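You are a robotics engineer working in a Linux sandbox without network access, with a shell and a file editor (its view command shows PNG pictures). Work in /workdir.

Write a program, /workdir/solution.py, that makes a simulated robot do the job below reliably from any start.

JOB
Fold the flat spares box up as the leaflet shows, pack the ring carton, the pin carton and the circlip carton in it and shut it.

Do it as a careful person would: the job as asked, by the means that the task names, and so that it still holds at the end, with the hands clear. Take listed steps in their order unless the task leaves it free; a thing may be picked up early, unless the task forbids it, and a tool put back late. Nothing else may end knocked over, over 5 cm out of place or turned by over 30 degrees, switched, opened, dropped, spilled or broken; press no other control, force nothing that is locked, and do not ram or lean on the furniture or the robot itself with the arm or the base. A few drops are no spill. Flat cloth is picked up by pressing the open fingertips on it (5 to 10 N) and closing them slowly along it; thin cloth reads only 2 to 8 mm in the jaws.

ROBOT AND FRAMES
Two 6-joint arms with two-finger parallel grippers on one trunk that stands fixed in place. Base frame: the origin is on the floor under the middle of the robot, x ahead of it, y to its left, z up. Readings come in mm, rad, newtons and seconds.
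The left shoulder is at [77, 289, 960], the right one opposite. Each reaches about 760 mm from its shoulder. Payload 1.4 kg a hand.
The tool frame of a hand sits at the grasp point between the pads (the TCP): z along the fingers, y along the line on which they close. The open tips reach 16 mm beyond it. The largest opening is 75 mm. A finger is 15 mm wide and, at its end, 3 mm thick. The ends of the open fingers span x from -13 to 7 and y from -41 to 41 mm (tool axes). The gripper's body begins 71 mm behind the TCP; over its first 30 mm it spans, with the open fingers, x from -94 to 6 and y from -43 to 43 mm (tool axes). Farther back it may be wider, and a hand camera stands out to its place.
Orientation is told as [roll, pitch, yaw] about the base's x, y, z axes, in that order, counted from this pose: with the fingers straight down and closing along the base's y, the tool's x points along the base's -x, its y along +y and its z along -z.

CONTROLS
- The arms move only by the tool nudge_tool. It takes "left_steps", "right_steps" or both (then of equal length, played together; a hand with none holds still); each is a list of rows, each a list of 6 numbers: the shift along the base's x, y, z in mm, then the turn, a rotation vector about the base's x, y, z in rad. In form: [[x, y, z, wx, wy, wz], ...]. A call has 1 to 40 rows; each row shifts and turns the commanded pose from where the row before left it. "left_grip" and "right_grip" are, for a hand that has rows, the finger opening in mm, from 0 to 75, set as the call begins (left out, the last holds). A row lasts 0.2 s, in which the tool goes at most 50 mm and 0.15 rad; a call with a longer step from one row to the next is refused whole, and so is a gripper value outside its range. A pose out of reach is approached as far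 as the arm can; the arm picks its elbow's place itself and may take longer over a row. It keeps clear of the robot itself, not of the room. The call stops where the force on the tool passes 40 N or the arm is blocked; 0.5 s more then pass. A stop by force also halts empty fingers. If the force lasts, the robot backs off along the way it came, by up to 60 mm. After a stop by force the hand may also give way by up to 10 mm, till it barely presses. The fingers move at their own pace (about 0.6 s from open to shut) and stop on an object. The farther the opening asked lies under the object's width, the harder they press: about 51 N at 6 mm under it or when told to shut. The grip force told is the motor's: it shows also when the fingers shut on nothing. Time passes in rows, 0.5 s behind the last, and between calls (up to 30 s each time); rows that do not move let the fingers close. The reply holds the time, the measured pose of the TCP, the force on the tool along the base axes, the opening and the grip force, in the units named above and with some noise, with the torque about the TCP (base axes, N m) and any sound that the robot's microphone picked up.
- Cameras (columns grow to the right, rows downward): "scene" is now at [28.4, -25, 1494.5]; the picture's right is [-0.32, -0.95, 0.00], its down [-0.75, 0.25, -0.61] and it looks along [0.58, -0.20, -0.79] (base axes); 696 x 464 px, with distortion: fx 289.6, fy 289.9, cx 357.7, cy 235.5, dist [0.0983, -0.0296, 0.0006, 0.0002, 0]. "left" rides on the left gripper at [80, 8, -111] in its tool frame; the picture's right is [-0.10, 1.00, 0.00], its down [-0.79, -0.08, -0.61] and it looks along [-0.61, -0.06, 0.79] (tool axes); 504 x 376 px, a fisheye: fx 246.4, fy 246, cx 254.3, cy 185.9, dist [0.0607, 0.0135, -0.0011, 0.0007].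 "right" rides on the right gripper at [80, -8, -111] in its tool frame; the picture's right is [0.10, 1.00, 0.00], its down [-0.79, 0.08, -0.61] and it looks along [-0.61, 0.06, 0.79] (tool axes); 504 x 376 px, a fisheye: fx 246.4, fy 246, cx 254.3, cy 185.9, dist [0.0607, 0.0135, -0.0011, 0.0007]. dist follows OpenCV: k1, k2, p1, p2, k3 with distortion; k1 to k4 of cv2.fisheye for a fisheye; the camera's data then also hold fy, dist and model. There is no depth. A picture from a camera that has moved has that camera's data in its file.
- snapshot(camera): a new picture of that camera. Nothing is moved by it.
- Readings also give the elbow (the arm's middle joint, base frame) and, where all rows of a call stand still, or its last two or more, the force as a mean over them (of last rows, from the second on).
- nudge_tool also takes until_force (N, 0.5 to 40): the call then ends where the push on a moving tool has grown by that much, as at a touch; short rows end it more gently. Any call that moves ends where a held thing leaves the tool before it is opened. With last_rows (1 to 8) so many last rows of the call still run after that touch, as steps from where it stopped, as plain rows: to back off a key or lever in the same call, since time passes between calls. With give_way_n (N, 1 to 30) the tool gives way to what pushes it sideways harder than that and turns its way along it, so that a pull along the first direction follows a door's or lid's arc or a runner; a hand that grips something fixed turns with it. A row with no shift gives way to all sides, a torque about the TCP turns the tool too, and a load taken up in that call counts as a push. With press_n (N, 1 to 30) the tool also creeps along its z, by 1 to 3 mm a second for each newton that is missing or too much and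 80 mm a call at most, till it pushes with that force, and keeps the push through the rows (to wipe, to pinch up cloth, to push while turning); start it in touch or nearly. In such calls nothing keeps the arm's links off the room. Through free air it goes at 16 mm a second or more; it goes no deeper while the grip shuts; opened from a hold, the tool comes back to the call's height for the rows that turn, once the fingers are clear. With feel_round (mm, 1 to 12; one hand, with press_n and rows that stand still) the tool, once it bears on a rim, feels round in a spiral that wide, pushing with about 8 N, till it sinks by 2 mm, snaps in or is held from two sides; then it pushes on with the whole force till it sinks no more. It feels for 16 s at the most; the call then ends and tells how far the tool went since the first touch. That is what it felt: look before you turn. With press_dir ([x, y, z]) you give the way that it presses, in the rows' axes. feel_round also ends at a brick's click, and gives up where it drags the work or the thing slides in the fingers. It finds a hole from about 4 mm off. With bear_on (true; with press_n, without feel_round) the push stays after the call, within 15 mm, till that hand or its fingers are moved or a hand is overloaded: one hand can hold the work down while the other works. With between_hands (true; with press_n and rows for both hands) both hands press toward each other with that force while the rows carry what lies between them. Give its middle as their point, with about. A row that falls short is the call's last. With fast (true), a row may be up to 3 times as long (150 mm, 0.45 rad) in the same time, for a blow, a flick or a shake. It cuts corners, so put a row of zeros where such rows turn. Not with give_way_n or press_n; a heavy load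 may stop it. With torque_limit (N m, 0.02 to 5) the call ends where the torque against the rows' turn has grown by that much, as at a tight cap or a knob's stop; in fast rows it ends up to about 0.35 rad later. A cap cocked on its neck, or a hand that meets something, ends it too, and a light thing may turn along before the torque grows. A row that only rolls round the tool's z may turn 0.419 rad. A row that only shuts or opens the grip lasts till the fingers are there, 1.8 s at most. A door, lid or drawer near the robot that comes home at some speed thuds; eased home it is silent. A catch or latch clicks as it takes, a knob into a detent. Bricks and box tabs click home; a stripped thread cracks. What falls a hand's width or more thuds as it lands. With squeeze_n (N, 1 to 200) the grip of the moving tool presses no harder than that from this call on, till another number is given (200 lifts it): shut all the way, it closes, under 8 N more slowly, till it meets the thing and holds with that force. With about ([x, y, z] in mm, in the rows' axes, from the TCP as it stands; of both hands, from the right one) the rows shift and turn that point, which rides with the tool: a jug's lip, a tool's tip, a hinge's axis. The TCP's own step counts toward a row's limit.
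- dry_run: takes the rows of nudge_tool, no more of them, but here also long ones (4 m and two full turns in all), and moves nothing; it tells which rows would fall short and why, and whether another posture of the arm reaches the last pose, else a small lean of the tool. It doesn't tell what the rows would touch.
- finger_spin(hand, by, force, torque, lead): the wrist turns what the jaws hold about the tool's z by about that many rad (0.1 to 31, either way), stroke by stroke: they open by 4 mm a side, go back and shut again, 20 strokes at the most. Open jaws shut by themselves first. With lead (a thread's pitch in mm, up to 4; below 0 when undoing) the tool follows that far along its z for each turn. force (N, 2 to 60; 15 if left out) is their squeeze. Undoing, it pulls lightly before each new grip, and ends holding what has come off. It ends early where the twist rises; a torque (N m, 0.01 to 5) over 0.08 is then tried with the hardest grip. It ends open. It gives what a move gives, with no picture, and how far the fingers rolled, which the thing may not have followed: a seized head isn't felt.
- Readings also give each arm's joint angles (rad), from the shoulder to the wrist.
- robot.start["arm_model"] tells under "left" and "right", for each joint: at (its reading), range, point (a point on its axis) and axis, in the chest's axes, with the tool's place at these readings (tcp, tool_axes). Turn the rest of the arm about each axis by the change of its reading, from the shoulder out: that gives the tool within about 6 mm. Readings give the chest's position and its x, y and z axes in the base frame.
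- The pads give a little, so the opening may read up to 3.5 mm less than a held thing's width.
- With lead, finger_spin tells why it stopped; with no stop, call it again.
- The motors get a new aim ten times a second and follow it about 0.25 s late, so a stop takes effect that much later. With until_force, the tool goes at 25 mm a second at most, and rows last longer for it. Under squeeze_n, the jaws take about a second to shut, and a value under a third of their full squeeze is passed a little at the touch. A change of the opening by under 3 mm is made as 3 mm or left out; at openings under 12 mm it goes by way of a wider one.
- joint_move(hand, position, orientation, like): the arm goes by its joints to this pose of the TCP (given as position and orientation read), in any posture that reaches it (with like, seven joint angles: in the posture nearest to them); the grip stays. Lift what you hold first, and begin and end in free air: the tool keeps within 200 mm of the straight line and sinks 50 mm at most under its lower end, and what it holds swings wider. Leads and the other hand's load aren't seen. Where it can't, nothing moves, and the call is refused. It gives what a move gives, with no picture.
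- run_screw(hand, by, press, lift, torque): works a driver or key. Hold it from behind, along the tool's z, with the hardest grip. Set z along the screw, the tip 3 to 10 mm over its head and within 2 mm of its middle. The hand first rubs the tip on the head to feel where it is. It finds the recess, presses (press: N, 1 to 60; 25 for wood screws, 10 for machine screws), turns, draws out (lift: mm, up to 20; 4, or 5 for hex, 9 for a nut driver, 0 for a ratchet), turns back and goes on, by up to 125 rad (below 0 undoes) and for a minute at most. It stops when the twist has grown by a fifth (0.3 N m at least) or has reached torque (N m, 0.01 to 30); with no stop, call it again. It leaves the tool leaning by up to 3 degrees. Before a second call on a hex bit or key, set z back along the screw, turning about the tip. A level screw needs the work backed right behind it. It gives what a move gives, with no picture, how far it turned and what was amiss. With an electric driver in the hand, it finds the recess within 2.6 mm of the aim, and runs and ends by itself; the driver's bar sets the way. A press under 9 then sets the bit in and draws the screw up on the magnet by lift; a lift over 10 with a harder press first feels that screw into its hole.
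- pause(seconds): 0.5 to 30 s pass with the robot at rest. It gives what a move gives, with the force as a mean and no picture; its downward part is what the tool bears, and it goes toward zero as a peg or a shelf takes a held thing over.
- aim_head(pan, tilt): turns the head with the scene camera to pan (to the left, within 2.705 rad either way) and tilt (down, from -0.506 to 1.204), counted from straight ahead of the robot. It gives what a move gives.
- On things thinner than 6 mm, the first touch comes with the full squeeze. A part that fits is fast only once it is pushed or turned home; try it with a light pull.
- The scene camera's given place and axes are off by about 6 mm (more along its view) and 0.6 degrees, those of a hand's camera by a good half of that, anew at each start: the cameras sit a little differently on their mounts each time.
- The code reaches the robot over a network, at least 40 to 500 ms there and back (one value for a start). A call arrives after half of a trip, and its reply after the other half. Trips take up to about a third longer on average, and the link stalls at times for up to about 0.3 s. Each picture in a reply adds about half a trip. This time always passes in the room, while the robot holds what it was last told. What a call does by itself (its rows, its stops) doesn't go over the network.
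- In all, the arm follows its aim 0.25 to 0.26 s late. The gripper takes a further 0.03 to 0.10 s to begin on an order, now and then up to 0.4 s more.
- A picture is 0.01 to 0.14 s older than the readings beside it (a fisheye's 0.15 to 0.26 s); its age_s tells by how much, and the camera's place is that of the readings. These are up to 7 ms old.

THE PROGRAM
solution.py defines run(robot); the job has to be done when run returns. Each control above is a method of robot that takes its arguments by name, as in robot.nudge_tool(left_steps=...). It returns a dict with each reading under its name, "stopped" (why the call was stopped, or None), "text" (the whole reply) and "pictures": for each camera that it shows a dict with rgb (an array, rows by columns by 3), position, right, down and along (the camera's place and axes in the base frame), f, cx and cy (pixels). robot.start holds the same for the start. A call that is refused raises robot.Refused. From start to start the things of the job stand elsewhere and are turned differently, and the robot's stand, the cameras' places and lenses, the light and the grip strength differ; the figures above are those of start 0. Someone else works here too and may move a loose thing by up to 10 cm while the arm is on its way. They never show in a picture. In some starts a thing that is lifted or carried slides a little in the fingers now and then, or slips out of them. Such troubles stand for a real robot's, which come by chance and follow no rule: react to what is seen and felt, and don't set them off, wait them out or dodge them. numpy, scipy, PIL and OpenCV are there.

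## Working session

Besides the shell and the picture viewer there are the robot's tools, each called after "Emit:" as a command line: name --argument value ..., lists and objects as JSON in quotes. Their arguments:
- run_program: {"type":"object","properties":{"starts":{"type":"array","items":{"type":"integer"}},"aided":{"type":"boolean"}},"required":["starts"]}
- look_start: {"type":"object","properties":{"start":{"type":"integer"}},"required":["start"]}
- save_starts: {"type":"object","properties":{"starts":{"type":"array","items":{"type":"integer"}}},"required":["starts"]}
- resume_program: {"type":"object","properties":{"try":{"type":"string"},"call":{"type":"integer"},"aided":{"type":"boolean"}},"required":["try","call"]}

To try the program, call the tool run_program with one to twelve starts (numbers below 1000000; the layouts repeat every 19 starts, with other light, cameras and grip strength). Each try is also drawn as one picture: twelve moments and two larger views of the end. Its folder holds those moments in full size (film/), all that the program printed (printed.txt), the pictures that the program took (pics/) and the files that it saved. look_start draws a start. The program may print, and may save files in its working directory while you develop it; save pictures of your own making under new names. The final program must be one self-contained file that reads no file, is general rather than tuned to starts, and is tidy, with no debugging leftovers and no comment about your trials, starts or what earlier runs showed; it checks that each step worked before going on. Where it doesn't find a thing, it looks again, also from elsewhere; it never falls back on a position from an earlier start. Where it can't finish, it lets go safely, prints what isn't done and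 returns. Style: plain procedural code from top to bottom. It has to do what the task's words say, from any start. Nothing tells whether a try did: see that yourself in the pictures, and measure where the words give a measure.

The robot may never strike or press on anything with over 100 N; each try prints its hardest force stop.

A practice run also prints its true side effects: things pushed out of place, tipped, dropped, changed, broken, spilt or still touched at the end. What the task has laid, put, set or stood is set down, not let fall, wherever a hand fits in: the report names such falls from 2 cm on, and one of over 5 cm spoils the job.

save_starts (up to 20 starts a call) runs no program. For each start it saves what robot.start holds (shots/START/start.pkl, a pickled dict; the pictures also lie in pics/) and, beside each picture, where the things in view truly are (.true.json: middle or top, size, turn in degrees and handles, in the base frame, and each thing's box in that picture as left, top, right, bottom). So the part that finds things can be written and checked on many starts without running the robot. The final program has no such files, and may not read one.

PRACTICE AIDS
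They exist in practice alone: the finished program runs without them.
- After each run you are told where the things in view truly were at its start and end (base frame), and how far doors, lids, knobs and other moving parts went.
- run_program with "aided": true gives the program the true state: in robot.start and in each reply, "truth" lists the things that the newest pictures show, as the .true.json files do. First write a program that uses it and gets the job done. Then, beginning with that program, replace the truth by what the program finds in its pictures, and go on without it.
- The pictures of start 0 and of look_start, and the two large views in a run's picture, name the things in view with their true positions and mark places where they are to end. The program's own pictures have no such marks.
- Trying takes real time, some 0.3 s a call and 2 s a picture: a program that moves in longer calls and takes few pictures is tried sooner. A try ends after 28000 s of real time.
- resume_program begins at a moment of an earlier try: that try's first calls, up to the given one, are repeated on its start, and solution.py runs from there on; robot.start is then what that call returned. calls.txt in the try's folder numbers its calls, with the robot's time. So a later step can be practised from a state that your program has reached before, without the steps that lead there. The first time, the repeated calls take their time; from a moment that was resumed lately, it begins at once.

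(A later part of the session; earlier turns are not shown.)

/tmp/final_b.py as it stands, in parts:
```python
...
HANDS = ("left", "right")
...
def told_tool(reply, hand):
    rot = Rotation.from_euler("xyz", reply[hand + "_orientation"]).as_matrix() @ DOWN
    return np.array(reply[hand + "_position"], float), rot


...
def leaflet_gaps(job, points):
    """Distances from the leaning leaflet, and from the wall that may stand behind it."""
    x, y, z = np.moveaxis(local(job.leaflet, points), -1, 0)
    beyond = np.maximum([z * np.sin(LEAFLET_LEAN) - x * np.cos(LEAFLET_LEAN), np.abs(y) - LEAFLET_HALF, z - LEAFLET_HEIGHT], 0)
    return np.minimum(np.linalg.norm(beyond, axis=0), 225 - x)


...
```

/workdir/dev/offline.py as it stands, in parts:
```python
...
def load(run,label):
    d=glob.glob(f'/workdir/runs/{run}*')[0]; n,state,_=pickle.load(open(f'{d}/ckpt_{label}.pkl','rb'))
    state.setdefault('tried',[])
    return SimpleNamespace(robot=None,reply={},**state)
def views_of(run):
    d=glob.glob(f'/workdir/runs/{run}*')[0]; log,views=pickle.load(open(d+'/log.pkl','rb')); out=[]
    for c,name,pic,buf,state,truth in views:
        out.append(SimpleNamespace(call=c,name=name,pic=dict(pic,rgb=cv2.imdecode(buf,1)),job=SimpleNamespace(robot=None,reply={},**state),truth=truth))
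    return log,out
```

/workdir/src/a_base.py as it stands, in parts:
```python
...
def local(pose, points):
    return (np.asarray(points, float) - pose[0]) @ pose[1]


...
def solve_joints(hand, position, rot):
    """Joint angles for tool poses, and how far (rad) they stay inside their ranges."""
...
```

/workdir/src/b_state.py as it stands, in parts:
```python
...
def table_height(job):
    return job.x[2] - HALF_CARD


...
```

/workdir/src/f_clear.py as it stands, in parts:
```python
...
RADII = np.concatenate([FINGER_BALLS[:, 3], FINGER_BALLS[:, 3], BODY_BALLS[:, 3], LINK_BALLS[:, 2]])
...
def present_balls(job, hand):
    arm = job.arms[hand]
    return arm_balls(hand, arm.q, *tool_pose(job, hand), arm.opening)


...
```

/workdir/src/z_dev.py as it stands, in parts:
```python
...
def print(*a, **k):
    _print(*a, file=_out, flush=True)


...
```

View /workdir/runs/127_start208/film.png

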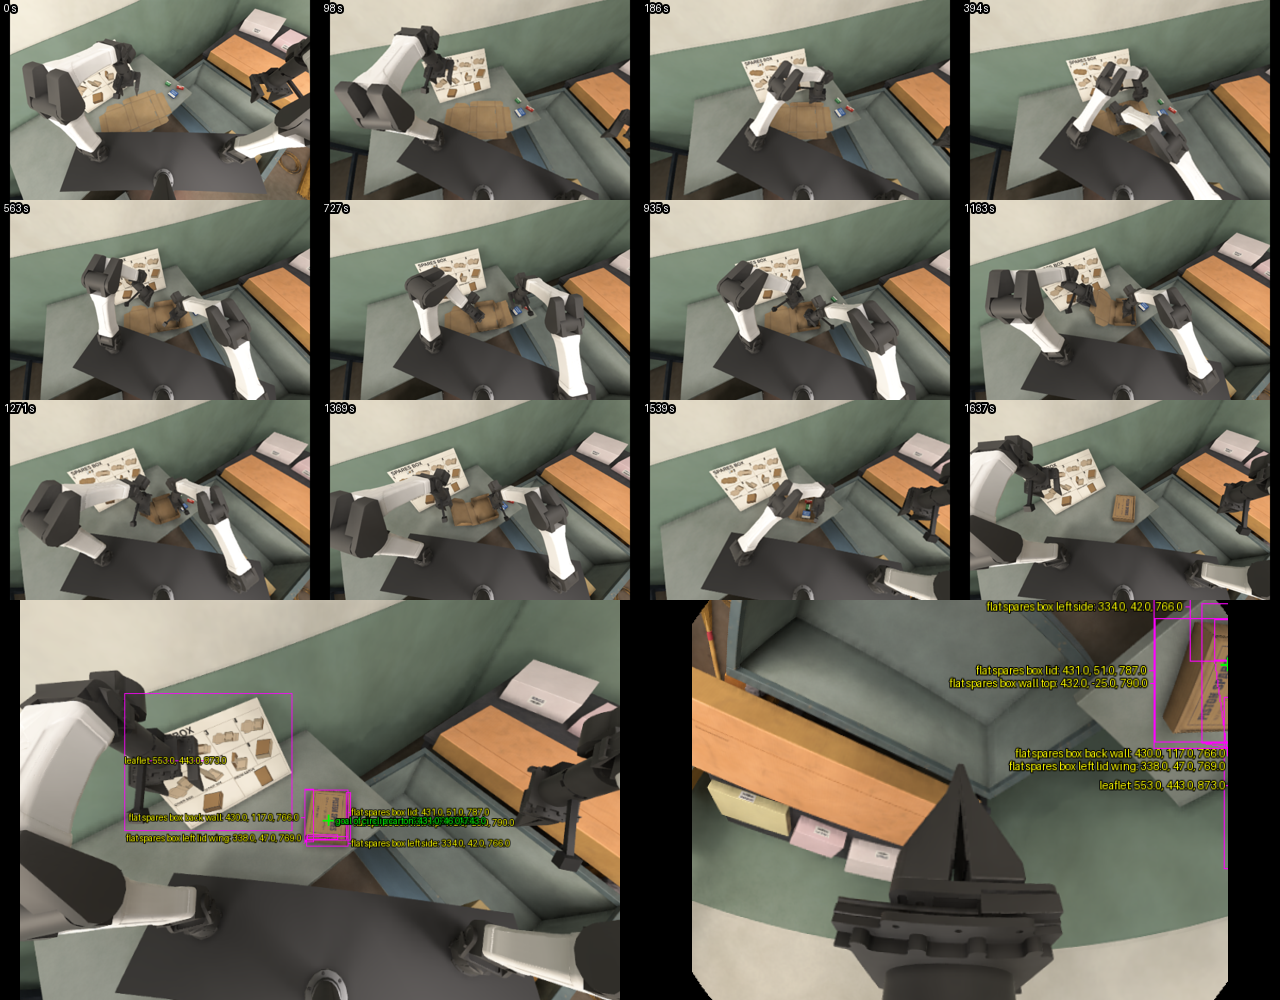

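```bash
cd /workdir && cat dev/offline.py; cat /tmp/lg.py; cat src/z_dev.py
```

```text
"""loads the built solution without running it; make(start) gives a job at the true layout"""
import sys,pickle,json,glob,os
os.chdir('/tmp'); src=open('/workdir/solution.py').read(); exec(compile(src,'solution.py','exec')); print=_print
def make(s):
    st=pickle.load(open(f'/workdir/shots/{s}/start.pkl','rb')); job=new_job(SimpleNamespace(start=st))
    T={}
    for f in glob.glob(f'/workdir/shots/{s}/**/*.true.json',recursive=True):
        for t in json.load(open(f))['things']: T[t['name']]=t
    b=T['flat spares box']; job.x[[0,1,5]]=*b['centre'][:2],b['yaw']*DEG
    view=_new_view(job,'scene',st['pictures']['scene']); find_leaflet(job,view)
    job.table=(np.array([-500.,-1000]),10.,np.ones((200,200),np.float32))
    job.cartons={k[:-7]:(np.array(t['centre']),spin(2,t['yaw']*DEG)) for k,t in T.items() if 'carton' in k}
    for h in HANDS: job.arms[h].q=solve_joints(h,*park_pose(h))[0]
    return job
def load(run,label):
    d=glob.glob(f'/workdir/runs/{run}*')[0]; n,state,_=pickle.load(open(f'{d}/ckpt_{label}.pkl','rb'))
    state.setdefault('tried',[])
    return SimpleNamespace(robot=None,reply={},**state)
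def views_of(run):
    d=glob.glob(f'/workdir/runs/{run}*')[0]; log,views=pickle.load(open(d+'/log.pkl','rb')); out=[]
    for c,name,pic,buf,state,truth in views:
        out.append(SimpleNamespace(call=c,name=name,pic=dict(pic,rgb=cv2.imdecode(buf,1)),job=SimpleNamespace(robot=None,reply={},**state),truth=truth))
    return log,out
import sys,pickle,numpy as np
np.set_printoptions(precision=1,suppress=True,linewidth=220)
run,hand,a,b=sys.argv[1],sys.argv[2],int(sys.argv[3]),int(sys.argv[4])
log,_=pickle.load(open(f'/workdir/runs/{run}/log.pkl','rb'))
for c,n,kw,r in log:
    if a<=c<=b and n!='snapshot':
        st=kw.get(hand+'_steps'); T={t['name'].replace('flat spares box ',''):t for t in r.get('truth') or []}
        print(c,n[:5],len(st) if st else '-',np.sum(st,0)[:3] if st else '',{k[:9]:v for k,v in kw.items() if 'steps' not in k},'P',np.array(r[hand+'_position']),'F',np.array(r[hand+'_wrist_force']),'w%.1f g%.0f'%(r[hand+'_grip_width'],r[hand+'_grip_force']),' '.join('%s%.0f'%(k[:2],T[k]['now']) for k in sys.argv[5:] if k in T))
# ---------------------------------------------------------------- DEV HARNESS
import pickle, copy, base64, time, traceback
np.set_printoptions(precision=1, suppress=True, linewidth=200)
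DEV = SimpleNamespace(calls=0, log=[], truth={}, views=[], moved=True, step='')


_out = open('out.txt', 'w')
_print = print


def print(*a, **k):
    _print(*a, file=_out, flush=True)


class Proxy:
    def __init__(self, robot):
        self._r = robot
        self.start = robot.start
        self.Refused = robot.Refused

    def __getattr__(self, name):
        f = getattr(self._r, name)

        def call(**kw):
            DEV.calls += 1
            r = f(**kw)
            if name == 'snapshot' and DEV.moved:
                DEV.truth = {}
            DEV.moved = name != 'snapshot'
            for t in r.get('truth', []) or []:
                DEV.truth[t['name'].replace('flat spares box ', '')] = t
            DEV.log.append((DEV.calls, name, kw, {k: v for k, v in r.items() if k != 'pictures'}))
            if name != 'snapshot':
                extra = [l for l in r['text'].split('\n') if not l.startswith(('clock', 'left_', 'right_', 'chest', 'head pan', 'left joints', 'right joints', 'stops so far'))]
                if extra:
                    print('   [%d]' % DEV.calls, ' | '.join(extra)[:260])
            return r
        return call


TRUE_NAMES = ['left side', 'left front ear', 'left back ear', 'right side', 'right front ear', 'right back ear', 'front wall', 'wall top', 'inner wall', 'back wall', 'lid', 'lid flap', 'left lid wing', 'right lid wing']
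SHORT = ['s-', 'fe-', 'be-', 's+', 'fe+', 'be+', 'fr', 'rim', 'in', 'bk', 'lid', 'flp', 'w-', 'w+']


def frozen(job):
    return {k: copy.deepcopy(v) for k, v in vars(job).items() if k not in ('robot', 'reply')}


_new_view = new_view


def new_view(job, name, picture):
    ok, buf = cv2.imencode('.png', picture['rgb'])
    DEV.views.append((DEV.calls, name, {k: v for k, v in picture.items() if k != 'rgb'}, buf, frozen(job), dict(DEV.truth)))
    return _new_view(job, name, picture)


def ckpt(job, label, step=None, quiet=False):
    pickle.dump((DEV.calls, frozen(job), step or label), open('ckpt_%s.pkl' % label, 'wb'))
    if not quiet: print('--- %s at call %d, clock %.0f' % (label, DEV.calls, ([0] + [r['clock'] for _, _, _, r in DEV.log if 'clock' in r])[-1]))


def dev_job(robot):
    robot = Proxy(robot)
    if RESUME is None:
        return new_job(robot), None
    label, blob = RESUME
    DEV.calls, state, step = pickle.loads(base64.b64decode(blob))
    label = label or step
    [vars(a).setdefault('asked', 75.0) for a in state['arms'].values()]
    [vars(a).setdefault('taken', None) for a in state['arms'].values()]
    state.setdefault('before', state['x'][FOLDS].copy())
    state.setdefault('footing', cv2.convexHull(np.array([[200,-190],[400,-180],[630,0],[630,400],[250,150]],np.float32)))
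    return SimpleNamespace(robot=robot, reply=robot.start, **state), label


def run(robot):
    job, label = dev_job(robot)
    try:
        for name, step in DEV_STEPS:
            if label is not None and name != label:
                continue
            label = None
            ckpt(job, name)
            DEV.step = name
            step(job)
        ckpt(job, 'end')
        let_go(job)
    except Exception:
        print(''.join(l for l in traceback.format_exc(limit=-4).splitlines(True) if l.startswith('  File') or not l.startswith(' ')))
        ckpt(job, 'fail')
    finally:
        pickle.dump((DEV.log, DEV.views), open('log.pkl', 'wb'))
```

```bash
cd /workdir && cat src/e_motion.py src/h_hold.py
```

```text
# ---------------------------------------------------------------- moving

ROW_SHIFT, ROW_TURN = 46.0, 0.14
MOST_LEAD = 84.0  # how far the motors' aim may lie beyond the hand before the arm counts as blocked


def lead_size(leads):
    """A lead counts for more if it is upward."""
    return np.linalg.norm(leads + 20 * EZ, axis=-1)


def lead_joints(job, hand, path):
    """Aims that make the joints follow path in spite of their friction, and the way each last went."""
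    arm = job.arms[hand]
    lag = joint_lag(job, hand, path)
    play = arm_errors(job, hand)[0][5]
    before, way = arm.q + play * arm.way - JOINT_FLEX * joint_strain(job, hand), arm.way.copy()
    aims = []
    for q, dead in zip(path, lag):
        way = np.clip(way + (q - before) / 0.0015, -1, 1)
        aims.append(q + way * (dead - play))
        before = q
    return np.array(aims), way


def rows_for(hand, aims):
    """Splits each step between aims so that no row is too long. Returns the number of rows for each step."""
    position, rot = chain(hand, aims)[:2]
    shift = np.linalg.norm(np.diff(position, axis=0), axis=1)
    angle = np.linalg.norm(turn_between(rot[:-1], rot[1:]), axis=1)
    return np.maximum(np.ceil(np.maximum(shift / ROW_SHIFT, angle / ROW_TURN) * 1.04), 1).astype(int)


def send(job, aims, grips=None, rest=0, **options):
    """Plays joint aims (the same number for each hand named). Returns why it stopped early, or None."""
    aims = {hand: np.vstack([job.arms[hand].aim, a, np.repeat(a[-1:], rest, 0)]) for hand, a in aims.items()}
    parts = np.max([rows_for(hand, a) for hand, a in aims.items()], 0)
    times = np.r_[0, np.concatenate([k + np.arange(1, n + 1) / n for k, n in enumerate(parts)])]
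    for first in range(0, len(times) - 1, 40):
        call = dict(options)
        for hand in aims:
            some = between(aims[hand], times[first:first + 41])
            position, rot = chain(hand, some)[:2]
            rows = np.hstack([np.diff(position, axis=0), turn_between(rot[:-1], rot[1:])])
            call[hand + "_steps"] = rows.round(6).tolist()
            if first == 0 and grips and grips.get(hand) is not None:
                call[hand + "_grip"] = job.arms[hand].asked = float(grips[hand])
            job.arms[hand].aim = some[-1]
        reply = job.robot.nudge_tool(**call)
        take_reply(job, reply)
        if reply["stopped"] or "out of reach" in reply["text"]:
            for hand in HANDS if reply["stopped"] else aims:
                job.arms[hand].aim, job.arms[hand].lost = job.arms[hand].q.copy(), 0.03
            return reply["stopped"] or "out of reach"
    return None


def within_lead(hand, q, aims, offsets, most=MOST_LEAD):
    """The aims with as much of the offsets as keeps them near enough to the joints q."""
    shares = np.linspace(1, 0, 26)[:, None, None]
    sizes = lead_size(chain(hand, aims + shares * offsets)[0] - chain(hand, q)[0])
    return aims + shares[np.argmax((sizes < most) | (shares[..., 0] == 0), 0), 0] * offsets


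def follow(job, paths, grips=None, rest=0, free=False, pushes=None, beside=None, surge=0, **options):
    """Moves true hands through poses, one for each row. With free, nothing touches them at the end.

    Till the last rows, the pushes may take a lead that is greater by surge.
    """
    aims, ways, starts = dict(beside or {}), {}, {}
    for hand, (positions, rots) in paths.items():
        q, room = motor_joints(job, hand, positions, rots)
        if room.min() < -0.03:
            raise Failed(f"the {hand} hand cannot reach where it is needed")
        aims[hand], ways[hand] = lead_joints(job, hand, q)
        if pushes and hand in pushes:
            most = MOST_LEAD + surge * np.clip(np.arange(len(q))[::-1] / 3, 0, 1)
            aims[hand] = within_lead(hand, q, aims[hand], push_offset(hand, q, pushes[hand]), most)
        aims[hand] = np.clip(aims[hand], JOINT_LOW + 0.005, JOINT_HIGH - 0.005)
        starts[hand] = np.vstack([job.arms[hand].q, q])
    stopped = send(job, aims, grips, rest, **options)
    for hand in paths:
        job.arms[hand].way = ways[hand]
        if free and not stopped:
            learn_lag(job, hand, starts[hand])
    return stopped


def learn_lag(job, hand, path):
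    """After a free move, corrects the aim that the robot is thought to hold, by where the joints came to rest."""
    arm = job.arms[hand]
    went = np.array([(path[-1] - path[k]) * arm.way for k in range(max(len(path) - 4, 0), len(path) - 1)]).max(0)
    clear = went > 0.006 + 2 * (arm.lost > 0.01) * JOINT_LAG
    lag = joint_lag(job, hand, arm.q)
    miss = (arm.aim - arm.q - arm.way * lag) * clear
    gain = arm.lost ** 2 / (arm.lost ** 2 + 0.003 ** 2)
    arm.aim = arm.aim - gain * miss
    arm.lag_scale = np.clip(arm.lag_scale + 0.08 * (1 - gain) * miss * arm.way / lag, 0.6, 1.6)
    arm.lost = np.hypot(np.sqrt(1 - gain * clear) * arm.lost, 0.0005)


def push_offset(hand, q, pushes):
    """How far beyond q the joints have to be aimed for the fingertips to press with these forces (N).

    Three more columns, if there are any, give a moment (N mm).
    """
    pushes = np.asarray(pushes, float)[..., None, :]
    position, rot, points, axes = chain(hand, q)
    torques = (np.cross(axes, (position + rot @ TIP)[..., None, :] - points) * pushes[..., :3]).sum(-1)
    if pushes.shape[-1] > 3:
        torques = torques + (axes * pushes[..., 3:]).sum(-1)
    return torques / 1000 * (1 / JOINT_STIFFNESS + JOINT_FLEX)


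def line(start, end, step=25.0, tip=TIP, rows=None):
    """Poses from start (left out) to end that move the point tip along a straight line."""
    a, b = place(start, tip), place(end, tip)
    rotvec = turn_between(start[1], end[1])
    rows = rows or int(max(np.linalg.norm(b - a) / step, np.linalg.norm(rotvec) / min(step / 220, 0.11))) + 1
    share = np.arange(1, rows + 1)[:, None] / rows
    rots = turn(share * rotvec) @ start[1]
    return a + share * (b - a) - rots @ tip, rots


def at_tip(point, rot, tip=TIP):
    return np.asarray(point, float) - rot @ tip, rot


def joined(*paths):
    return np.concatenate([p[0] for p in paths]), np.concatenate([p[1] for p in paths])


def settle(job, hand, pose, tip=TIP, within=1.2, tries=4):
    """Corrects a free hand till the point tip is where pose puts it."""
    for _ in range(tries):
        if np.linalg.norm(tip_place(job, hand, tip) - place(pose, tip)) < within:
            break
        follow(job, {hand: line(tool_pose(job, hand), pose, tip=tip, rows=1)}, free=True)


def slide(job, hand, pose, step=25.0, grip=None, tip=TIP, free=True, **options):
    return follow(job, {hand: line(tool_pose(job, hand), pose, step, tip)}, {hand: grip}, free=free, **options)


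def through(job, hand, points, rot, tip, forces=None, brace=None, **options):
    """Takes the tool's point tip through points, one for each row, while the holding hand bears the forces brace."""
    points = np.asarray(points, float)
    path = (points - rot @ tip, np.broadcast_to(rot, (len(points), 3, 3)))
    helper, beside = job.arms[OTHER[hand]], {}
    if brace is not None and helper.holds is not None:
        offsets = push_offset(OTHER[hand], helper.q, np.asarray(brace) * [-0.6, -0.6, 0])
        beside[OTHER[hand]] = within_lead(OTHER[hand], helper.q, helper.hold_aim, offsets, MOST_LEAD + 15)
    if follow(job, {hand: path}, pushes=None if forces is None else {hand: np.asarray(forces)}, beside=beside, **options):
        raise Failed(f"the {hand} hand was stopped at the box")


def wait(job, seconds):
    take_reply(job, job.robot.pause(seconds=seconds))


def shut_jaws(job, hand, squeeze):
    """Grips with a squeeze (N). Returns the opening."""
    arm = job.arms[hand]
    arm.gripping = True
    send(job, {hand: arm.aim[None]}, {hand: 0}, rest=8, squeeze_n=squeeze)
    return arm.opening


def open_jaws(job, hand, opening):
    arm = job.arms[hand]
    for _ in range(3):
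        send(job, {hand: arm.aim[None]}, {hand: opening}, rest=2, squeeze_n=200)
        if arm.opening > opening - 6:
            arm.gripping, arm.load = False, None
            return
    raise Failed(f"the {hand} hand does not open")


def tool_choices(toward, tilts, leans, twists, sift=True):
    """Rotations whose fingertips tilt toward a heading and lean across it (degrees)."""
    tilt, lean, twist = grid_points(tilts, leans, twists).T * DEG
    rots = spin(2, toward) @ spin(1, -tilt) @ spin(0, lean) @ spin(2, twist) @ DOWN
    return rots[rots[:, 2, 2] < -0.62] if sift else rots


def hand_rotation(heading, lean, lean_heading=None):
    """The fingers' tips lean toward lean_heading; upright, the camera looks toward heading."""
    lean_heading = heading if lean_heading is None else lean_heading
    return spin(2, lean_heading) @ spin(1, -np.asarray(lean)) @ spin(2, heading - np.asarray(lean_heading)) @ DOWN


def bearing(hand, point):
    return heading_of(point[:2] - ARM_BASE[hand][:2])


def park_pose(hand):
    side = np.sign(ARM_BASE[hand][1])
    return np.array([310.0, side * 380, 1040.0]), hand_rotation(side * 0.3, 0.33)


# ---------------------------------------------------------------- holding the box down

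HOLD_FORCE = 16.0
HOLD_SPOTS = {"floor": grid_points([-64, -32, 0, 32, 64], [-40, -20, 0, 20, 40], [HALF_CARD]),
              "front": grid_points([-50, -25, 0, 25, 50], [-68], [24]),
              "rim": grid_points([-50, -25, 0, 25, 50], [-69], [49.6])}
NO_PLAN = SimpleNamespace(total=14.0)


def claw_points(opening, sides=(1, -1)):
    """Points along the edges of the fingers' ends."""
    z = np.r_[np.arange(16, 6, -0.5), np.arange(6, -26, -1.5)]
    back, front, thick = (np.interp(-z, -FINGER[:, 0], FINGER[:, k]) for k in (1, 2, 3))
    edges = [np.stack([x, y, z], 1) for x in (back, front) for y in (0 * thick, thick)]
    edges += [np.array([[x, y, 16] for x in np.linspace(-5, 6, 12) for y in (0, 1.25, 2.5)])]
    return np.vstack([(np.vstack(edges) + [0, opening / 2, 0]) * [1, side, 1] for side in sides])


def lowest_point(rot):
    """The point of the shut fingers that is lowest at each of these rotations."""
    points = claw_points(0.0)
    points = points[points[:, 2] == 16]
    return points[turned(rot, points)[..., 2].argmin(-1)]


def hold_choices(job, hand, support, stages):
    """Ways in which the hand could press on the floor, or pinch the front wall, while the box goes through stages."""
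    spots = HOLD_SPOTS[support]
    point = in_box(job, spots)
    if support == "floor":
        toward = bearing(hand, point.mean(0))
        twist, lean, sideways = grid_points([-1.5, -1, -0.5, 0, 0.5, 1, 1.5], [0, 0.2, 0.4, 0.55, 0.7, 0.85],
                                            [-0.5, -0.25, 0, 0.25, 0.5]).T
        rots = hand_rotation(toward + twist, np.hypot(lean, sideways), toward + np.arctan2(sideways, lean))
        square = tool_choices(box_heading(job, EY), [-24, -12, 0, 12, 24], np.arange(-36, 37, 12), [90, 270])
        rots, twist = np.concatenate([rots, square]), np.r_[twist, np.ones(len(square))]
        opening, force, touched, awkward = 0, HOLD_FORCE, (), 0.03 * twist ** 2
    elif support == "rim":
        rots = tool_choices(box_heading(job, EY), [14, 22, 30, 38], np.arange(-36, 37, 12), [90, 270])
        opening, force, touched, awkward = 0, HOLD_FORCE, FRONT_PANELS, 0
    else:
        rots = tool_choices(box_heading(job, EY), [0], np.arange(-40, 41, 10), [90, 270])
        opening, force, touched, awkward = PINCH_OPENING, HOLD_FORCE / 2, FRONT_PANELS, 0
    positions = point[:, None] - np.einsum("nij,nj->ni", rots, lowest_point(rots))
    spot, pick = np.divmod(np.arange(len(spots) * len(rots)), len(rots))
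    rated = path_costs(job, hand, positions.reshape(-1, 1, 3), rots[pick][:, None], opening, [], -force * EZ)
    spot, pick = spot[rated.keep], pick[rated.keep]
    choices = SimpleNamespace(spots=spots[spot], rots=rots[pick], balls=rated.balls[:, 0], aimed=rated.aimed[:, 0],
                              costs=rated.costs + 0.4 + (1 + rots[:, 2, 2] + awkward)[pick])
    arm = job.arms[hand]
    if arm.holds is not None and np.linalg.norm(spots - arm.holds, axis=1).min() < 1:
        present = dict(spots=arm.holds, rots=np.zeros((3, 3)), balls=present_balls(job, hand), costs=job.variety,
                       aimed=aimed_balls(hand, arm.aim, np.zeros(3), 0)[0])
        for key, value in present.items():
            setattr(choices, key, np.concatenate([getattr(choices, key), [value]]))
    gaps = card_gaps(stages[0], choices.balls, touched, FINGER_SIDE != 0)
    for poses in stages[1:]:
        still = ["~" + p.name for p, a, b in zip(PANELS, poses, stages[0]) if np.allclose(a[1], b[1])]
        gaps = np.minimum(gaps, card_gaps(poses, choices.balls, [*touched, *still], FINGER_SIDE != 0))
    choices.costs += crowding((gaps / np.where(FINGER_SIDE != 0, 1.0, 1.5)).min(-1, initial=99), 4, 14)
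    return choices


def hold_strain(job, spots, points, forces):
    """How near the floor, held at each of the spots, comes to tipping or turning under forces at points."""
    box = box_pose(job.x)
    points, forces = local(box, points), forces @ box[1]
    down = HOLD_FORCE - forces[:, 2]
    centres = (HOLD_FORCE * spots[:, None] - forces[:, 2:] * points + forces * points[:, 2:]) / down[:, None]
    twists = np.cross(points - spots[:, None], forces)[..., 2] / down
    return (crowding(-outside(PANELS[0], centres).max(1), 5, 45)
            + 0.5 * (np.abs(twists).max(1) / 20) ** 2)


def best_few(rated, count):
    """Indices into rated of its cheapest candidates whose hands lie well apart."""
    costs, picks = rated.costs.copy(), []
    body = rated.balls[:, rated.balls.shape[1] // 2, [CAMERA_BALL, CAMERA_BALL - 1]].reshape(len(costs), 6)
    while len(picks) < count and len(costs) and costs.min() < 10:
        picks.append(costs.argmin())
        costs[np.linalg.norm(body - body[picks[-1]], axis=1) < 75] = np.inf
    return picks


def retry_cost(job, hand, at, rot):
    """What it costs to go about a move as in the attempts that failed."""
    return sum(0.4 * np.array_equal(failed.at, at) + 0.4 * (np.linalg.norm(turn_between(failed.rot, rot)) < 0.3)
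               for failed in job.tried if failed.hand == hand)


def pair_up(job, options, support, stages):
    """Picks the best of the working hand's options that leaves the other hand a way to hold the support down."""
    choices, best = {}, NO_PLAN
    for option in options:
        option.cost += retry_cost(job, option.hand, option.at, option.rot)
    for option in sorted(options, key=lambda o: o.cost):
        if option.cost >= best.total:
            break
        helper = OTHER[option.hand]
        if helper not in choices:
            choices[helper] = hold_choices(job, helper, support, stages)
        holds = choices[helper]
        if len(holds.costs) == 0:
            continue
        costs = holds.costs + (support == "floor") * hold_strain(job, holds.spots, option.points, option.forces)
        for few in np.array_split(np.argsort(costs)[:720], 12):
            few = few[option.cost + costs[few] < best.total]
            if len(few) == 0:
                break
            totals = option.cost + costs[few] + crowding(arms_gap(holds.balls[few], option.balls), 20, 50)
            few, totals = few[totals < best.total], totals[totals < best.total]
            totals += crowding(arms_gap(holds.aimed[few], option.aimed), 14, 30)
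            if len(few) and totals.min() < best.total:
                pick, best = few[totals.argmin()], option
                best.total, best.support, best.spot, best.hold_rot = totals.min(), support, holds.spots[pick], holds.rots[pick]
    return best


def press_down(job, hand, spot, rot):
    """Holds the box down with the shut fingers of one hand."""
    tip = lowest_point(rot)
    if job.arms[hand].holds is not None:
        stand_off(job, hand)
    travel(job, hand, at_tip(in_box(job, spot) + 22 * EZ, rot, tip), 0)
    if spot[2] > HALF_CARD:
        glance(job, hand)
        settle(job, hand, at_tip(in_box(job, spot) + 16 * EZ, rot, tip), tip)
    path = line(tool_pose(job, hand), at_tip(in_box(job, spot), rot, tip), tip=tip, rows=4)
    path = joined(path, *[(path[0][-1:], path[1][-1:])] * 7)
    job.arms[hand].holds = spot
    rising = [0, 0, 0, 0.03, 0.08, 0.15, 0.3, 0.5, 0.7, 0.87, 1]
    if follow(job, {hand: path}, pushes={hand: np.outer(rising, -HOLD_FORCE * EZ)}):
        raise Failed(f"the {hand} hand could not hold the box down")


def pinch_wall(job, hand, spot, rot):
    """Takes a standing wall between the jaws."""
    tip = lowest_point(rot) * [1, 0, 1]
    if job.arms[hand].holds is not None:
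        stand_off(job, hand)
    pose = at_tip(in_box(job, spot), rot, tip)
    travel(job, hand, (pose[0] - rot[:, 2] * 45 / -rot[2, 2], rot), PINCH_OPENING)
    glance(job, hand)
    slide(job, hand, at_tip(in_box(job, spot), rot, tip), 12)
    job.arms[hand].holds = spot
    thinnest, thickest = (5, 14) if job.locked else (0.7, 6)
    if not thinnest < shut_jaws(job, hand, 32) < thickest:
        raise Failed(f"the {hand} hand missed a wall of the box")


def make_room(job, hand, pose):
    """Parks the other hand if it is in the way of this pose."""
    balls = arm_balls(hand, motor_joints(job, hand, *pose)[0], *pose, 0)
    if arms_gap(balls, present_balls(job, OTHER[hand])) < 45:
        park(job, OTHER[hand])


def take_hold(job, plan):
    """Puts the helping hand where the plan wants it, if it is not there yet."""
    helper = OTHER[plan.hand]
    if job.arms[plan.hand].holds is not None:
        stand_off(job, plan.hand)
    if not plan.hold_rot.any():
        return
    make_room(job, helper, at_tip(in_box(job, plan.spot), plan.hold_rot))
    if plan.support == "front":
        pinch_wall(job, helper, plan.spot, plan.hold_rot)
        through(job, helper, [tool_pose(job, helper)[0] - EZ] * 4, plan.hold_rot, np.zeros(3),
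                np.outer([0.1, 0.2, 0.35, 0.5], -HOLD_FORCE * EZ))
    else:
        press_down(job, helper, plan.spot, plan.hold_rot)
    job.arms[helper].hold_aim = job.arms[helper].aim.copy()
```

```bash
cd /workdir && cat > /tmp/lf.py <<'EOF'
exec(open('/workdir/dev/offline.py').read())
run=sys.argv[1]
job=load(run,sys.argv[2])
log,views=views_of(run)
print('leaflet est',job.leaflet[0],np.degrees(np.arctan2(job.leaflet[1][1,0],job.leaflet[1][0,0])), 'table',table_height(job))
last=None
for v in views:
    t=v.truth.get('leaflet')
    if t and (last is None or np.linalg.norm(np.array(t['centre'])-last)>1):
        print(v.call,t); last=np.array(t['centre'])
a,b=int(sys.argv[3]),int(sys.argv[4])
for c,n,kw,r in log:
    if a<=c<=b and 'left_joint angles' in r:
        q=np.array(r['left_joint angles'])
        print(c,q, r['left_elbow'])
EOF
python3 /tmp/lf.py 127_start208 443 446 451; cat src/b_state.py | head -150
```

```text
leaflet est [468.9 364.5 740.1] 44.15207797816287 table 741.412045144211
3 {'name': 'leaflet', 'centre': [532.0, 431.0, 873.0], 'size': [420.0, 193.0, 265.0], 'yaw': -46.0, 'tilt': 0, 'foot_top_z': [740.0, 1005.0]}
456 {'name': 'leaflet', 'centre': [553.0, 443.0, 873.0], 'size': [420.0, 193.0, 265.0], 'yaw': -45.0, 'tilt': 0, 'foot_top_z': [740.0, 1005.0]}
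446 [-0.1  0.2  0.   2.   1.   1.5  0.1] [123.0, 302.9, 1220.1]
447 [-0.4  0.7  0.   1.6  1.   1.  -0.4] [237.0, 381.9, 1158.1]
449 [-0.4  0.7  0.   1.6  0.9  0.9 -0.3] [238.9, 376.9, 1158.1]
450 [-0.4  0.7  0.   1.7  0.9  0.9 -0.3] [240.1, 371.8, 1159.0]
451 [-0.4  0.6  0.   1.6  1.   0.9 -0.3] [223.0, 373.0, 1171.0]
# ---------------------------------------------------------------- what is known
# One Kalman filter holds the box's pose, its crease angles, the head camera's error and, for each
# arm, the errors that lie between its motors' readings and its true hand and camera.

FOLDS, HEAD = slice(6, 20), slice(20, 26)
STAND = [0, 1, 5]  # the box's x, y and yaw
JOINT_TERMS = 7
ARM_SPREAD = np.concatenate([
    [.015, .015, .015, .04, .04, .04], [.002, .002, .002, .003, .003, .003], [.008] * 6, [.008] * 6,
    [0, .001, .002, .01, .02, .02], [.002, .001, .001, .002, .002, .003], [0, 0, 0, .003, .003, .003],
    [3, 3, 3, .006, .006, .006], [2.5, 2.5, 2.5, .005, .005, .005]]) + 1e-6
ARM = {hand: slice(26 + i * len(ARM_SPREAD), 26 + (i + 1) * len(ARM_SPREAD)) for i, hand in enumerate(HANDS)}
HOME_JOINTS = np.array([0.0, 0.5, 1.6, 0.8, 0.0, 0.0])
TABLE_GUESS = 740.0
JOINT_LAG = np.array([.007, .006, .016, .016, .014, .013])
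LAG_PER_LOAD = np.array([0, .0019, 0, .003, 0, 0])
JOINT_STIFFNESS = np.array([80.0, 80.0, 80.0, 10.0, 10.0, 10.0])  # N m per rad between aim and reading
JOINT_FLEX = np.array([.0006, .0006, .0012, .008, .009, .009])     # rad per N m between reading and link


def told_tool(reply, hand):
    rot = Rotation.from_euler("xyz", reply[hand + "_orientation"]).as_matrix() @ DOWN
    return np.array(reply[hand + "_position"], float), rot


def new_job(robot):
    start = robot.start
    spread = np.concatenate([[1, 1, 15, 1e-4, 1e-4, 1e-2], [1e-3] * 14, [4, 4, 6, .008, .008, .008],
                             ARM_SPREAD, ARM_SPREAD])
    job = SimpleNamespace(robot=robot, x=np.zeros(len(spread)), cov=np.diag(spread ** 2), arms={},
                          cartons={}, packed={}, leaflet=(np.array([3000.0, 0, 0]), np.eye(3)), table=None,
                          footing=None, clicks=0, locked=False, before=np.zeros(len(PANELS) - 1), tried=[],
                          variety=0.0, random=np.random.default_rng(0))
    job.x[2] = TABLE_GUESS + HALF_CARD
    for hand in HANDS:
        tool = told_tool(start, hand)
        camera = told_pose(start["pictures"][hand])
        q = solve_joints(hand, *tool)[0]
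        job.arms[hand] = SimpleNamespace(
            q=q, aim=q.copy(), way=np.zeros(6), opening=start[hand + "_grip_width"], lost=0.001,
            mount=(local(tool, camera[0]), tool[1].T @ camera[1]), lag_scale=np.ones(6), holds=None,
            hold_aim=None, gripping=False, asked=75.0, load=None, taken=None)
    return job


def box_pose(x):
    return x[:3].copy(), spin(2, x[5]) @ spin(1, x[4]) @ spin(0, x[3])


def in_box(job, point):
    return place(box_pose(job.x), point)


def box_heading(job, way):
    """Base-frame heading of a level direction of the box frame."""
    return job.x[5] + heading_of(way)


def table_height(job):
    return job.x[2] - HALF_CARD


def present_panels(job):
    return panel_poses(box_pose(job.x), job.x[FOLDS])


def folded(job, angles):
    """The panels' poses with some creases at other angles."""
    return panel_poses(box_pose(job.x), [angles.get(p.name, now) for p, now in zip(PANELS[1:], job.x[FOLDS])])


def fold(job, name):
    return job.x[FOLDS][INDEX[name] - 1]


def expect(job, name, angle, spread):
    """Tells the filter that a crease has been moved."""
    i = FOLDS.start + INDEX[name] - 1
    job.x[i] = angle
    job.cov[i, :] = job.cov[:, i] = 0
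    job.cov[i, i] = spread ** 2


def expect_curl(job, angle, spread):
    """Tells the filter the angle between the front and the inner wall, which the rim's two creases share."""
    share = np.interp(angle, [0, 60 * DEG, np.pi], [0, 52 * DEG, 78 * DEG])
    expect(job, "rim", share, spread)
    expect(job, "inner", angle - share, 4 * DEG)


def crease_spreads(job):
    return np.sqrt(np.diag(job.cov)[FOLDS])


def doubt(job, creases, spread):
    """Tells the filter that creases (panel indices) may have given, but for those that the tabs have locked."""
    i = [FOLDS.start + k - 1 for k in creases if not (job.locked and PANELS[k].name in LOCKED_PANELS)]
    job.cov[i, i] += spread ** 2


def loosen(job, shift=0.0, folds=0.0):
    """Tells the filter that the box may have slid and its bent creases may have crept."""
    job.cov[STAND, STAND] += (shift * np.array([1, 1, 1 / 120])) ** 2
    doubt(job, 1 + np.flatnonzero(np.abs(job.x[FOLDS]) > 3 * DEG), folds)


def twin(job):
    """A copy of the job whose filter may be changed freely."""
    return SimpleNamespace(**{**vars(job), "x": job.x.copy(), "cov": job.cov.copy()})


def joint_terms(hand, q, way):
    """What each joint's error is made of: a constant, a wandering rest, runout, sag and play."""
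    load = gravity_load(hand, q)
    one = np.ones_like(load)
    return np.stack([one, one, np.sin(q - HOME_JOINTS), np.cos(q - HOME_JOINTS) - 1,
                     load - [0, 7, 5, 0.4, 0, 0], way * one, np.tanh(load / 0.05)], -2)


def arm_errors(job, hand):
    values = job.x[ARM[hand]].reshape(-1, 6)
    return values[:JOINT_TERMS], values[JOINT_TERMS], values[JOINT_TERMS + 1]


def true_chain(job, hand, q, way):
    joints, foot, _ = arm_errors(job, hand)
    position, rot, points, axes = chain(hand, q + (joint_terms(hand, q, way) * joints).sum(-2))
    lean = (ARM_BASE[hand] + foot[:3], turn(foot[3:]))
    return (place(lean, position - ARM_BASE[hand]), lean[1] @ rot,
            place(lean, points - ARM_BASE[hand]), axes @ lean[1].T)


def joint_lag(job, hand, q):
    """How far each joint stays behind its aim through friction."""
    return (JOINT_LAG + LAG_PER_LOAD * np.abs(gravity_load(hand, q))) * job.arms[hand].lag_scale


def joint_strain(job, hand):
    """The torque (N m) with which each joint pushes, beyond what friction explains."""
    arm = job.arms[hand]
    lag = 1.2 * joint_lag(job, hand, arm.q)
    return JOINT_STIFFNESS * (arm.aim - arm.q - np.clip(arm.aim - arm.q, -lag, lag))


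def tool_pose(job, hand):
    arm = job.arms[hand]
    return true_chain(job, hand, arm.q - JOINT_FLEX * joint_strain(job, hand), arm.way)[:2]


def tip_place(job, hand, tip=TIP):
```

```bash
cd /workdir && cat > /tmp/lf2.py <<'EOF'
exec(open('/workdir/dev/offline.py').read())
np.set_printoptions(precision=1,suppress=True,linewidth=220)
run=sys.argv[1]
job=load(run,sys.argv[2])
log,views=views_of(run)
a,b=int(sys.argv[3]),int(sys.argv[4]); hand=sys.argv[5]
for c,n,kw,r in log:
    if a<=c<=b and hand+'_position' in r:
        q=solve_joints(hand,*told_tool(r,hand))[0]
        job.arms[hand].q=q; job.arms[hand].aim=q.copy(); job.arms[hand].opening=r[hand+'_grip_width']
        balls=present_balls(job,hand)
        g=leaflet_gaps(job,balls)-RADII
        k=np.argsort(g)[:5]
        print(c,np.degrees(q),[(int(i-len(g)),round(g[i],1),local(job.leaflet,balls[i])) for i in k])
EOF
python3 /tmp/lf2.py 127_start208 443 446 451 left; sed -n 1,120p src/a_base.py | grep -n "def chain" ; grep -n "def chain" -A32 src/a_base.py; grep -n "JOINT_POINTS\|ARM_BASE\b" src/a_base.py | head
```

```text
446 [  3.    9.5 113.8  56.   -6.3   4.2] [(-54, np.float64(149.1), array([-75.8,  56.7, 202.8])), (-27, np.float64(155.6), array([-73. ,  35.3, 232.5])), (-53, np.float64(164.0), array([-92.7,  69.1, 202.7])), (-57, np.float64(164.3), array([-97.9,  66.2, 186.1])), (-11, np.float64(169.5), array([-46.8, -16. , 323.1]))]
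447 [ 24.9  41.5  90.6  56.4 -35.5 -21.8] [(-11, np.float64(-32.0), array([124.4,  77. , 212.5])), (-10, np.float64(-7.3), array([ 87.1,  90.1, 218.4])), (-27, np.float64(-3.7), array([ 58. ,  54.5, 139.4])), (-54, np.float64(4.9), array([ 39.8,  52.5, 113. ])), (-24, np.float64(13.9), array([ 37.2,  70. , 137.8]))]
449 [ 23.2  41.4  93.4  49.6 -37.  -18.5] [(-11, np.float64(-32.0), array([119.2,  63.8, 207.8])), (-10, np.float64(-6.4), array([ 81.9,  78. , 210.8])), (-27, np.float64(-6.1), array([ 56. ,  41.5, 130.8])), (-54, np.float64(1.8), array([ 38.5,  38.2, 104. ])), (-24, np.float64(11.3), array([ 35. ,  56.5, 128.1]))]
450 [ 21.8  41.1  95.   49.3 -37.1 -17.4] [(-11, np.float64(-32.0), array([109.7,  54.2, 202. ])), (-10, np.float64(-0.7), array([ 72.8,  69.4, 205.8])), (-27, np.float64(1.6), array([ 44.6,  34.9, 125.7])), (-54, np.float64(10.3), array([26.4, 32.1, 99.4])), (-24, np.float64(19.3), array([ 23.6,  50.1, 123.8]))]
451 [ 24.   37.   90.6  58.4 -36.9 -19.9] [(-11, np.float64(-20.9), array([118.3,  71.2, 246. ])), (-10, np.float64(13.0), array([ 80.9,  84.9, 250.3])), (-27, np.float64(14.9), array([ 53.4,  48.4, 170.6])), (-54, np.float64(23.2), array([ 35.6,  45.4, 144. ])), (-24, np.float64(32.4), array([ 32.4,  63.6, 168.3]))]
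113:def chain(hand, q):
113:def chain(hand, q):
114-    """Tool position and rotation, and a point on and the axis of each joint."""
115-    q = np.asarray(q, float)
116-    yaw = spin(2, q[..., 0])
117-    fore = q[..., 1] + q[..., 2] - np.pi / 2
118-    pitch = yaw @ spin(1, fore + q[..., 3] - np.pi / 2)
119-    side = pitch @ spin(0, q[..., 4])
120-    rot = side @ spin(2, q[..., 5]) @ DOWN
121-    shoulder = ARM_BASE[hand] + yaw[..., 0] * SHOULDER
122-    elbow = shoulder + (yaw @ spin(1, q[..., 1]))[..., 2] * UPPER_ARM
123-    knuckle = elbow + yaw @ spin(1, fore) @ FOREARM
124-    wrist = knuckle - pitch[..., 2] * WRIST_DROP
125-    points = np.stack([ARM_BASE[hand] + 0 * wrist, shoulder, elbow, knuckle, wrist, wrist], -2)
126-    axes = np.stack([yaw[..., 2], yaw[..., 1], yaw[..., 1], yaw[..., 1], pitch[..., 0], side[..., 2]], -2)
127-    return wrist - rot @ WRIST_IN_TOOL, rot, points, axes
128-
129-
130-def solve_joints(hand, position, rot):
131-    """Joint angles for tool poses, and how far (rad) they stay inside their ranges."""
132-    wrist = position + rot @ WRIST_IN_TOOL - ARM_BASE[hand]
133-    q0 = np.arctan2(wrist[..., 1], wrist[..., 0])
134-    m = spin(2, -q0) @ rot @ DOWN
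135-    q4 = -np.arcsin(np.clip(m[..., 1, 2], -1, 1))
136-    pitch = np.arctan2(m[..., 0, 2], m[..., 2, 2])
137-    q5 = np.arctan2(m[..., 1, 0], m[..., 1, 1])
138-    r = np.hypot(wrist[..., 0], wrist[..., 1]) - SHOULDER + WRIST_DROP * np.sin(pitch)
139-    z = wrist[..., 2] + WRIST_DROP * np.cos(pitch)
140-    fore = np.linalg.norm(FOREARM)
141-    cos_bend = (r * r + z * z - UPPER_ARM ** 2 - fore ** 2) / (2 * UPPER_ARM * fore)
142-    bend = np.arccos(np.clip(cos_bend, -1, 1))
143-    q1 = np.arctan2(r, z) - np.arctan2(fore * np.sin(bend), UPPER_ARM + fore * np.cos(bend))
144-    q2 = bend + np.arctan2(FOREARM[2], FOREARM[0])
145-    q = np.stack([q0, q1, q2, pitch - q1 - q2 + np.pi, q4, q5], -1)
104:ARM_BASE = {"left": np.array([60.0, 300.0, 960.0]), "right": np.array([60.0, -300.0, 960.0])}
121:    shoulder = ARM_BASE[hand] + yaw[..., 0] * SHOULDER
125:    points = np.stack([ARM_BASE[hand] + 0 * wrist, shoulder, elbow, knuckle, wrist, wrist], -2)
132:    wrist = position + rot @ WRIST_IN_TOOL - ARM_BASE[hand]
```

```bash
cd /workdir && python3 - <<'EOF'
import cv2,numpy as np,glob
fs=sorted(glob.glob('runs/127_start208/pics/*.png'))
print([f.split('/')[-1] for f in fs][85:125])
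EOF
```

```text
['391_scene.png', '398_left.png', '399_right.png', '400_scene.png', '405_left.png', '413_left.png', '414_right.png', '415_scene.png', '421_left.png', '429_left.png', '430_right.png', '431_scene.png', '433_left.png', '441_left.png', '442_right.png', '443_scene.png', '448_left.png', '456_left.png', '457_right.png', '458_scene.png', '462_left.png', '470_left.png', '475_left.png', '486_left.png', '487_right.png', '488_scene.png', '493_left.png', '501_scene.png', '502_left.png', '503_right.png', '507_left.png', '516_left.png', '517_right.png', '518_scene.png', '523_left.png', '524_right.png', '525_scene.png', '533_left.png', '534_right.png', '535_scene.png']
```

```bash
cd /workdir && cat > /tmp/lf3.py <<'EOF'
exec(open('/workdir/dev/offline.py').read())
np.set_printoptions(precision=1,suppress=True,linewidth=220)
import re
for d in sorted(glob.glob('/workdir/runs/12[3-7]_*')):
    if not os.path.exists(d+'/log.pkl'): continue
    run=os.path.basename(d)
    try: job=load(run,'end')
    except Exception as e: continue
    log,_=pickle.load(open(d+'/log.pkl','rb'))
    moves=[(int(m.group(1)),m.group(2)) for m in re.finditer(r'^\s*(\d+) >> (\S+ \S+)',open(d+'/out.txt').read(),re.M)]
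    out={}
    for hand in HANDS:
        rs=[(c,r) for c,n,kw,r in log if hand+'_position' in r and n=='nudge_tool']
        for c,r in rs:
            q=solve_joints(hand,*told_tool(r,hand))[0]
            job.arms[hand].q=q; job.arms[hand].aim=q.copy(); job.arms[hand].opening=r[hand+'_grip_width']
            balls=present_balls(job,hand)
            g=leaflet_gaps(job,balls)-RADII
            if g.min()<8:
                mv=([(0,'survey')]+[m for m in moves if m[0]<c])[-1]
                key=(hand[0],)+mv
                if key not in out or g.min()<out[key][0]: out[key]=(round(float(g.min())),c,int(g.argmin()-len(g)))
    print(run,int(run.split('start')[1])%19,out)
EOF
time python3 /tmp/lf3.py
```

```text
123_start138 5 {}
125_start138 5 {}
126_start166 14 {}
126_start167 15 {}
126_start168 16 {}
126_start169 17 {}
126_start170 18 {('l', 478, 'grip lid:'): (-3, 482, -11)}
126_start171 0 {}
126_start172 1 {}
126_start173 2 {}
126_start174 3 {}
126_start175 4 {}
126_start176 5 {}
126_start177 6 {}
127_start185 14 {('r', 169, 'stroke front'): (6, 175, -57)}
127_start189 18 {}
127_start190 0 {}
127_start191 1 {}
127_start193 3 {}
127_start194 4 {}
127_start195 5 {}
127_start197 7 {}
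127_start198 8 {}
127_start208 18 {('l', 443, 'grip lid:'): (-32, 447, -11), ('l', 458, 'grip lid:'): (1, 461, -11)}
127_start214 5 {('l', 758, 'shut flap:'): (7, 768, -11)}
127_start233 5 {}
real	0m17.919s
user	0m14.884s
sys	0m1.946s
```

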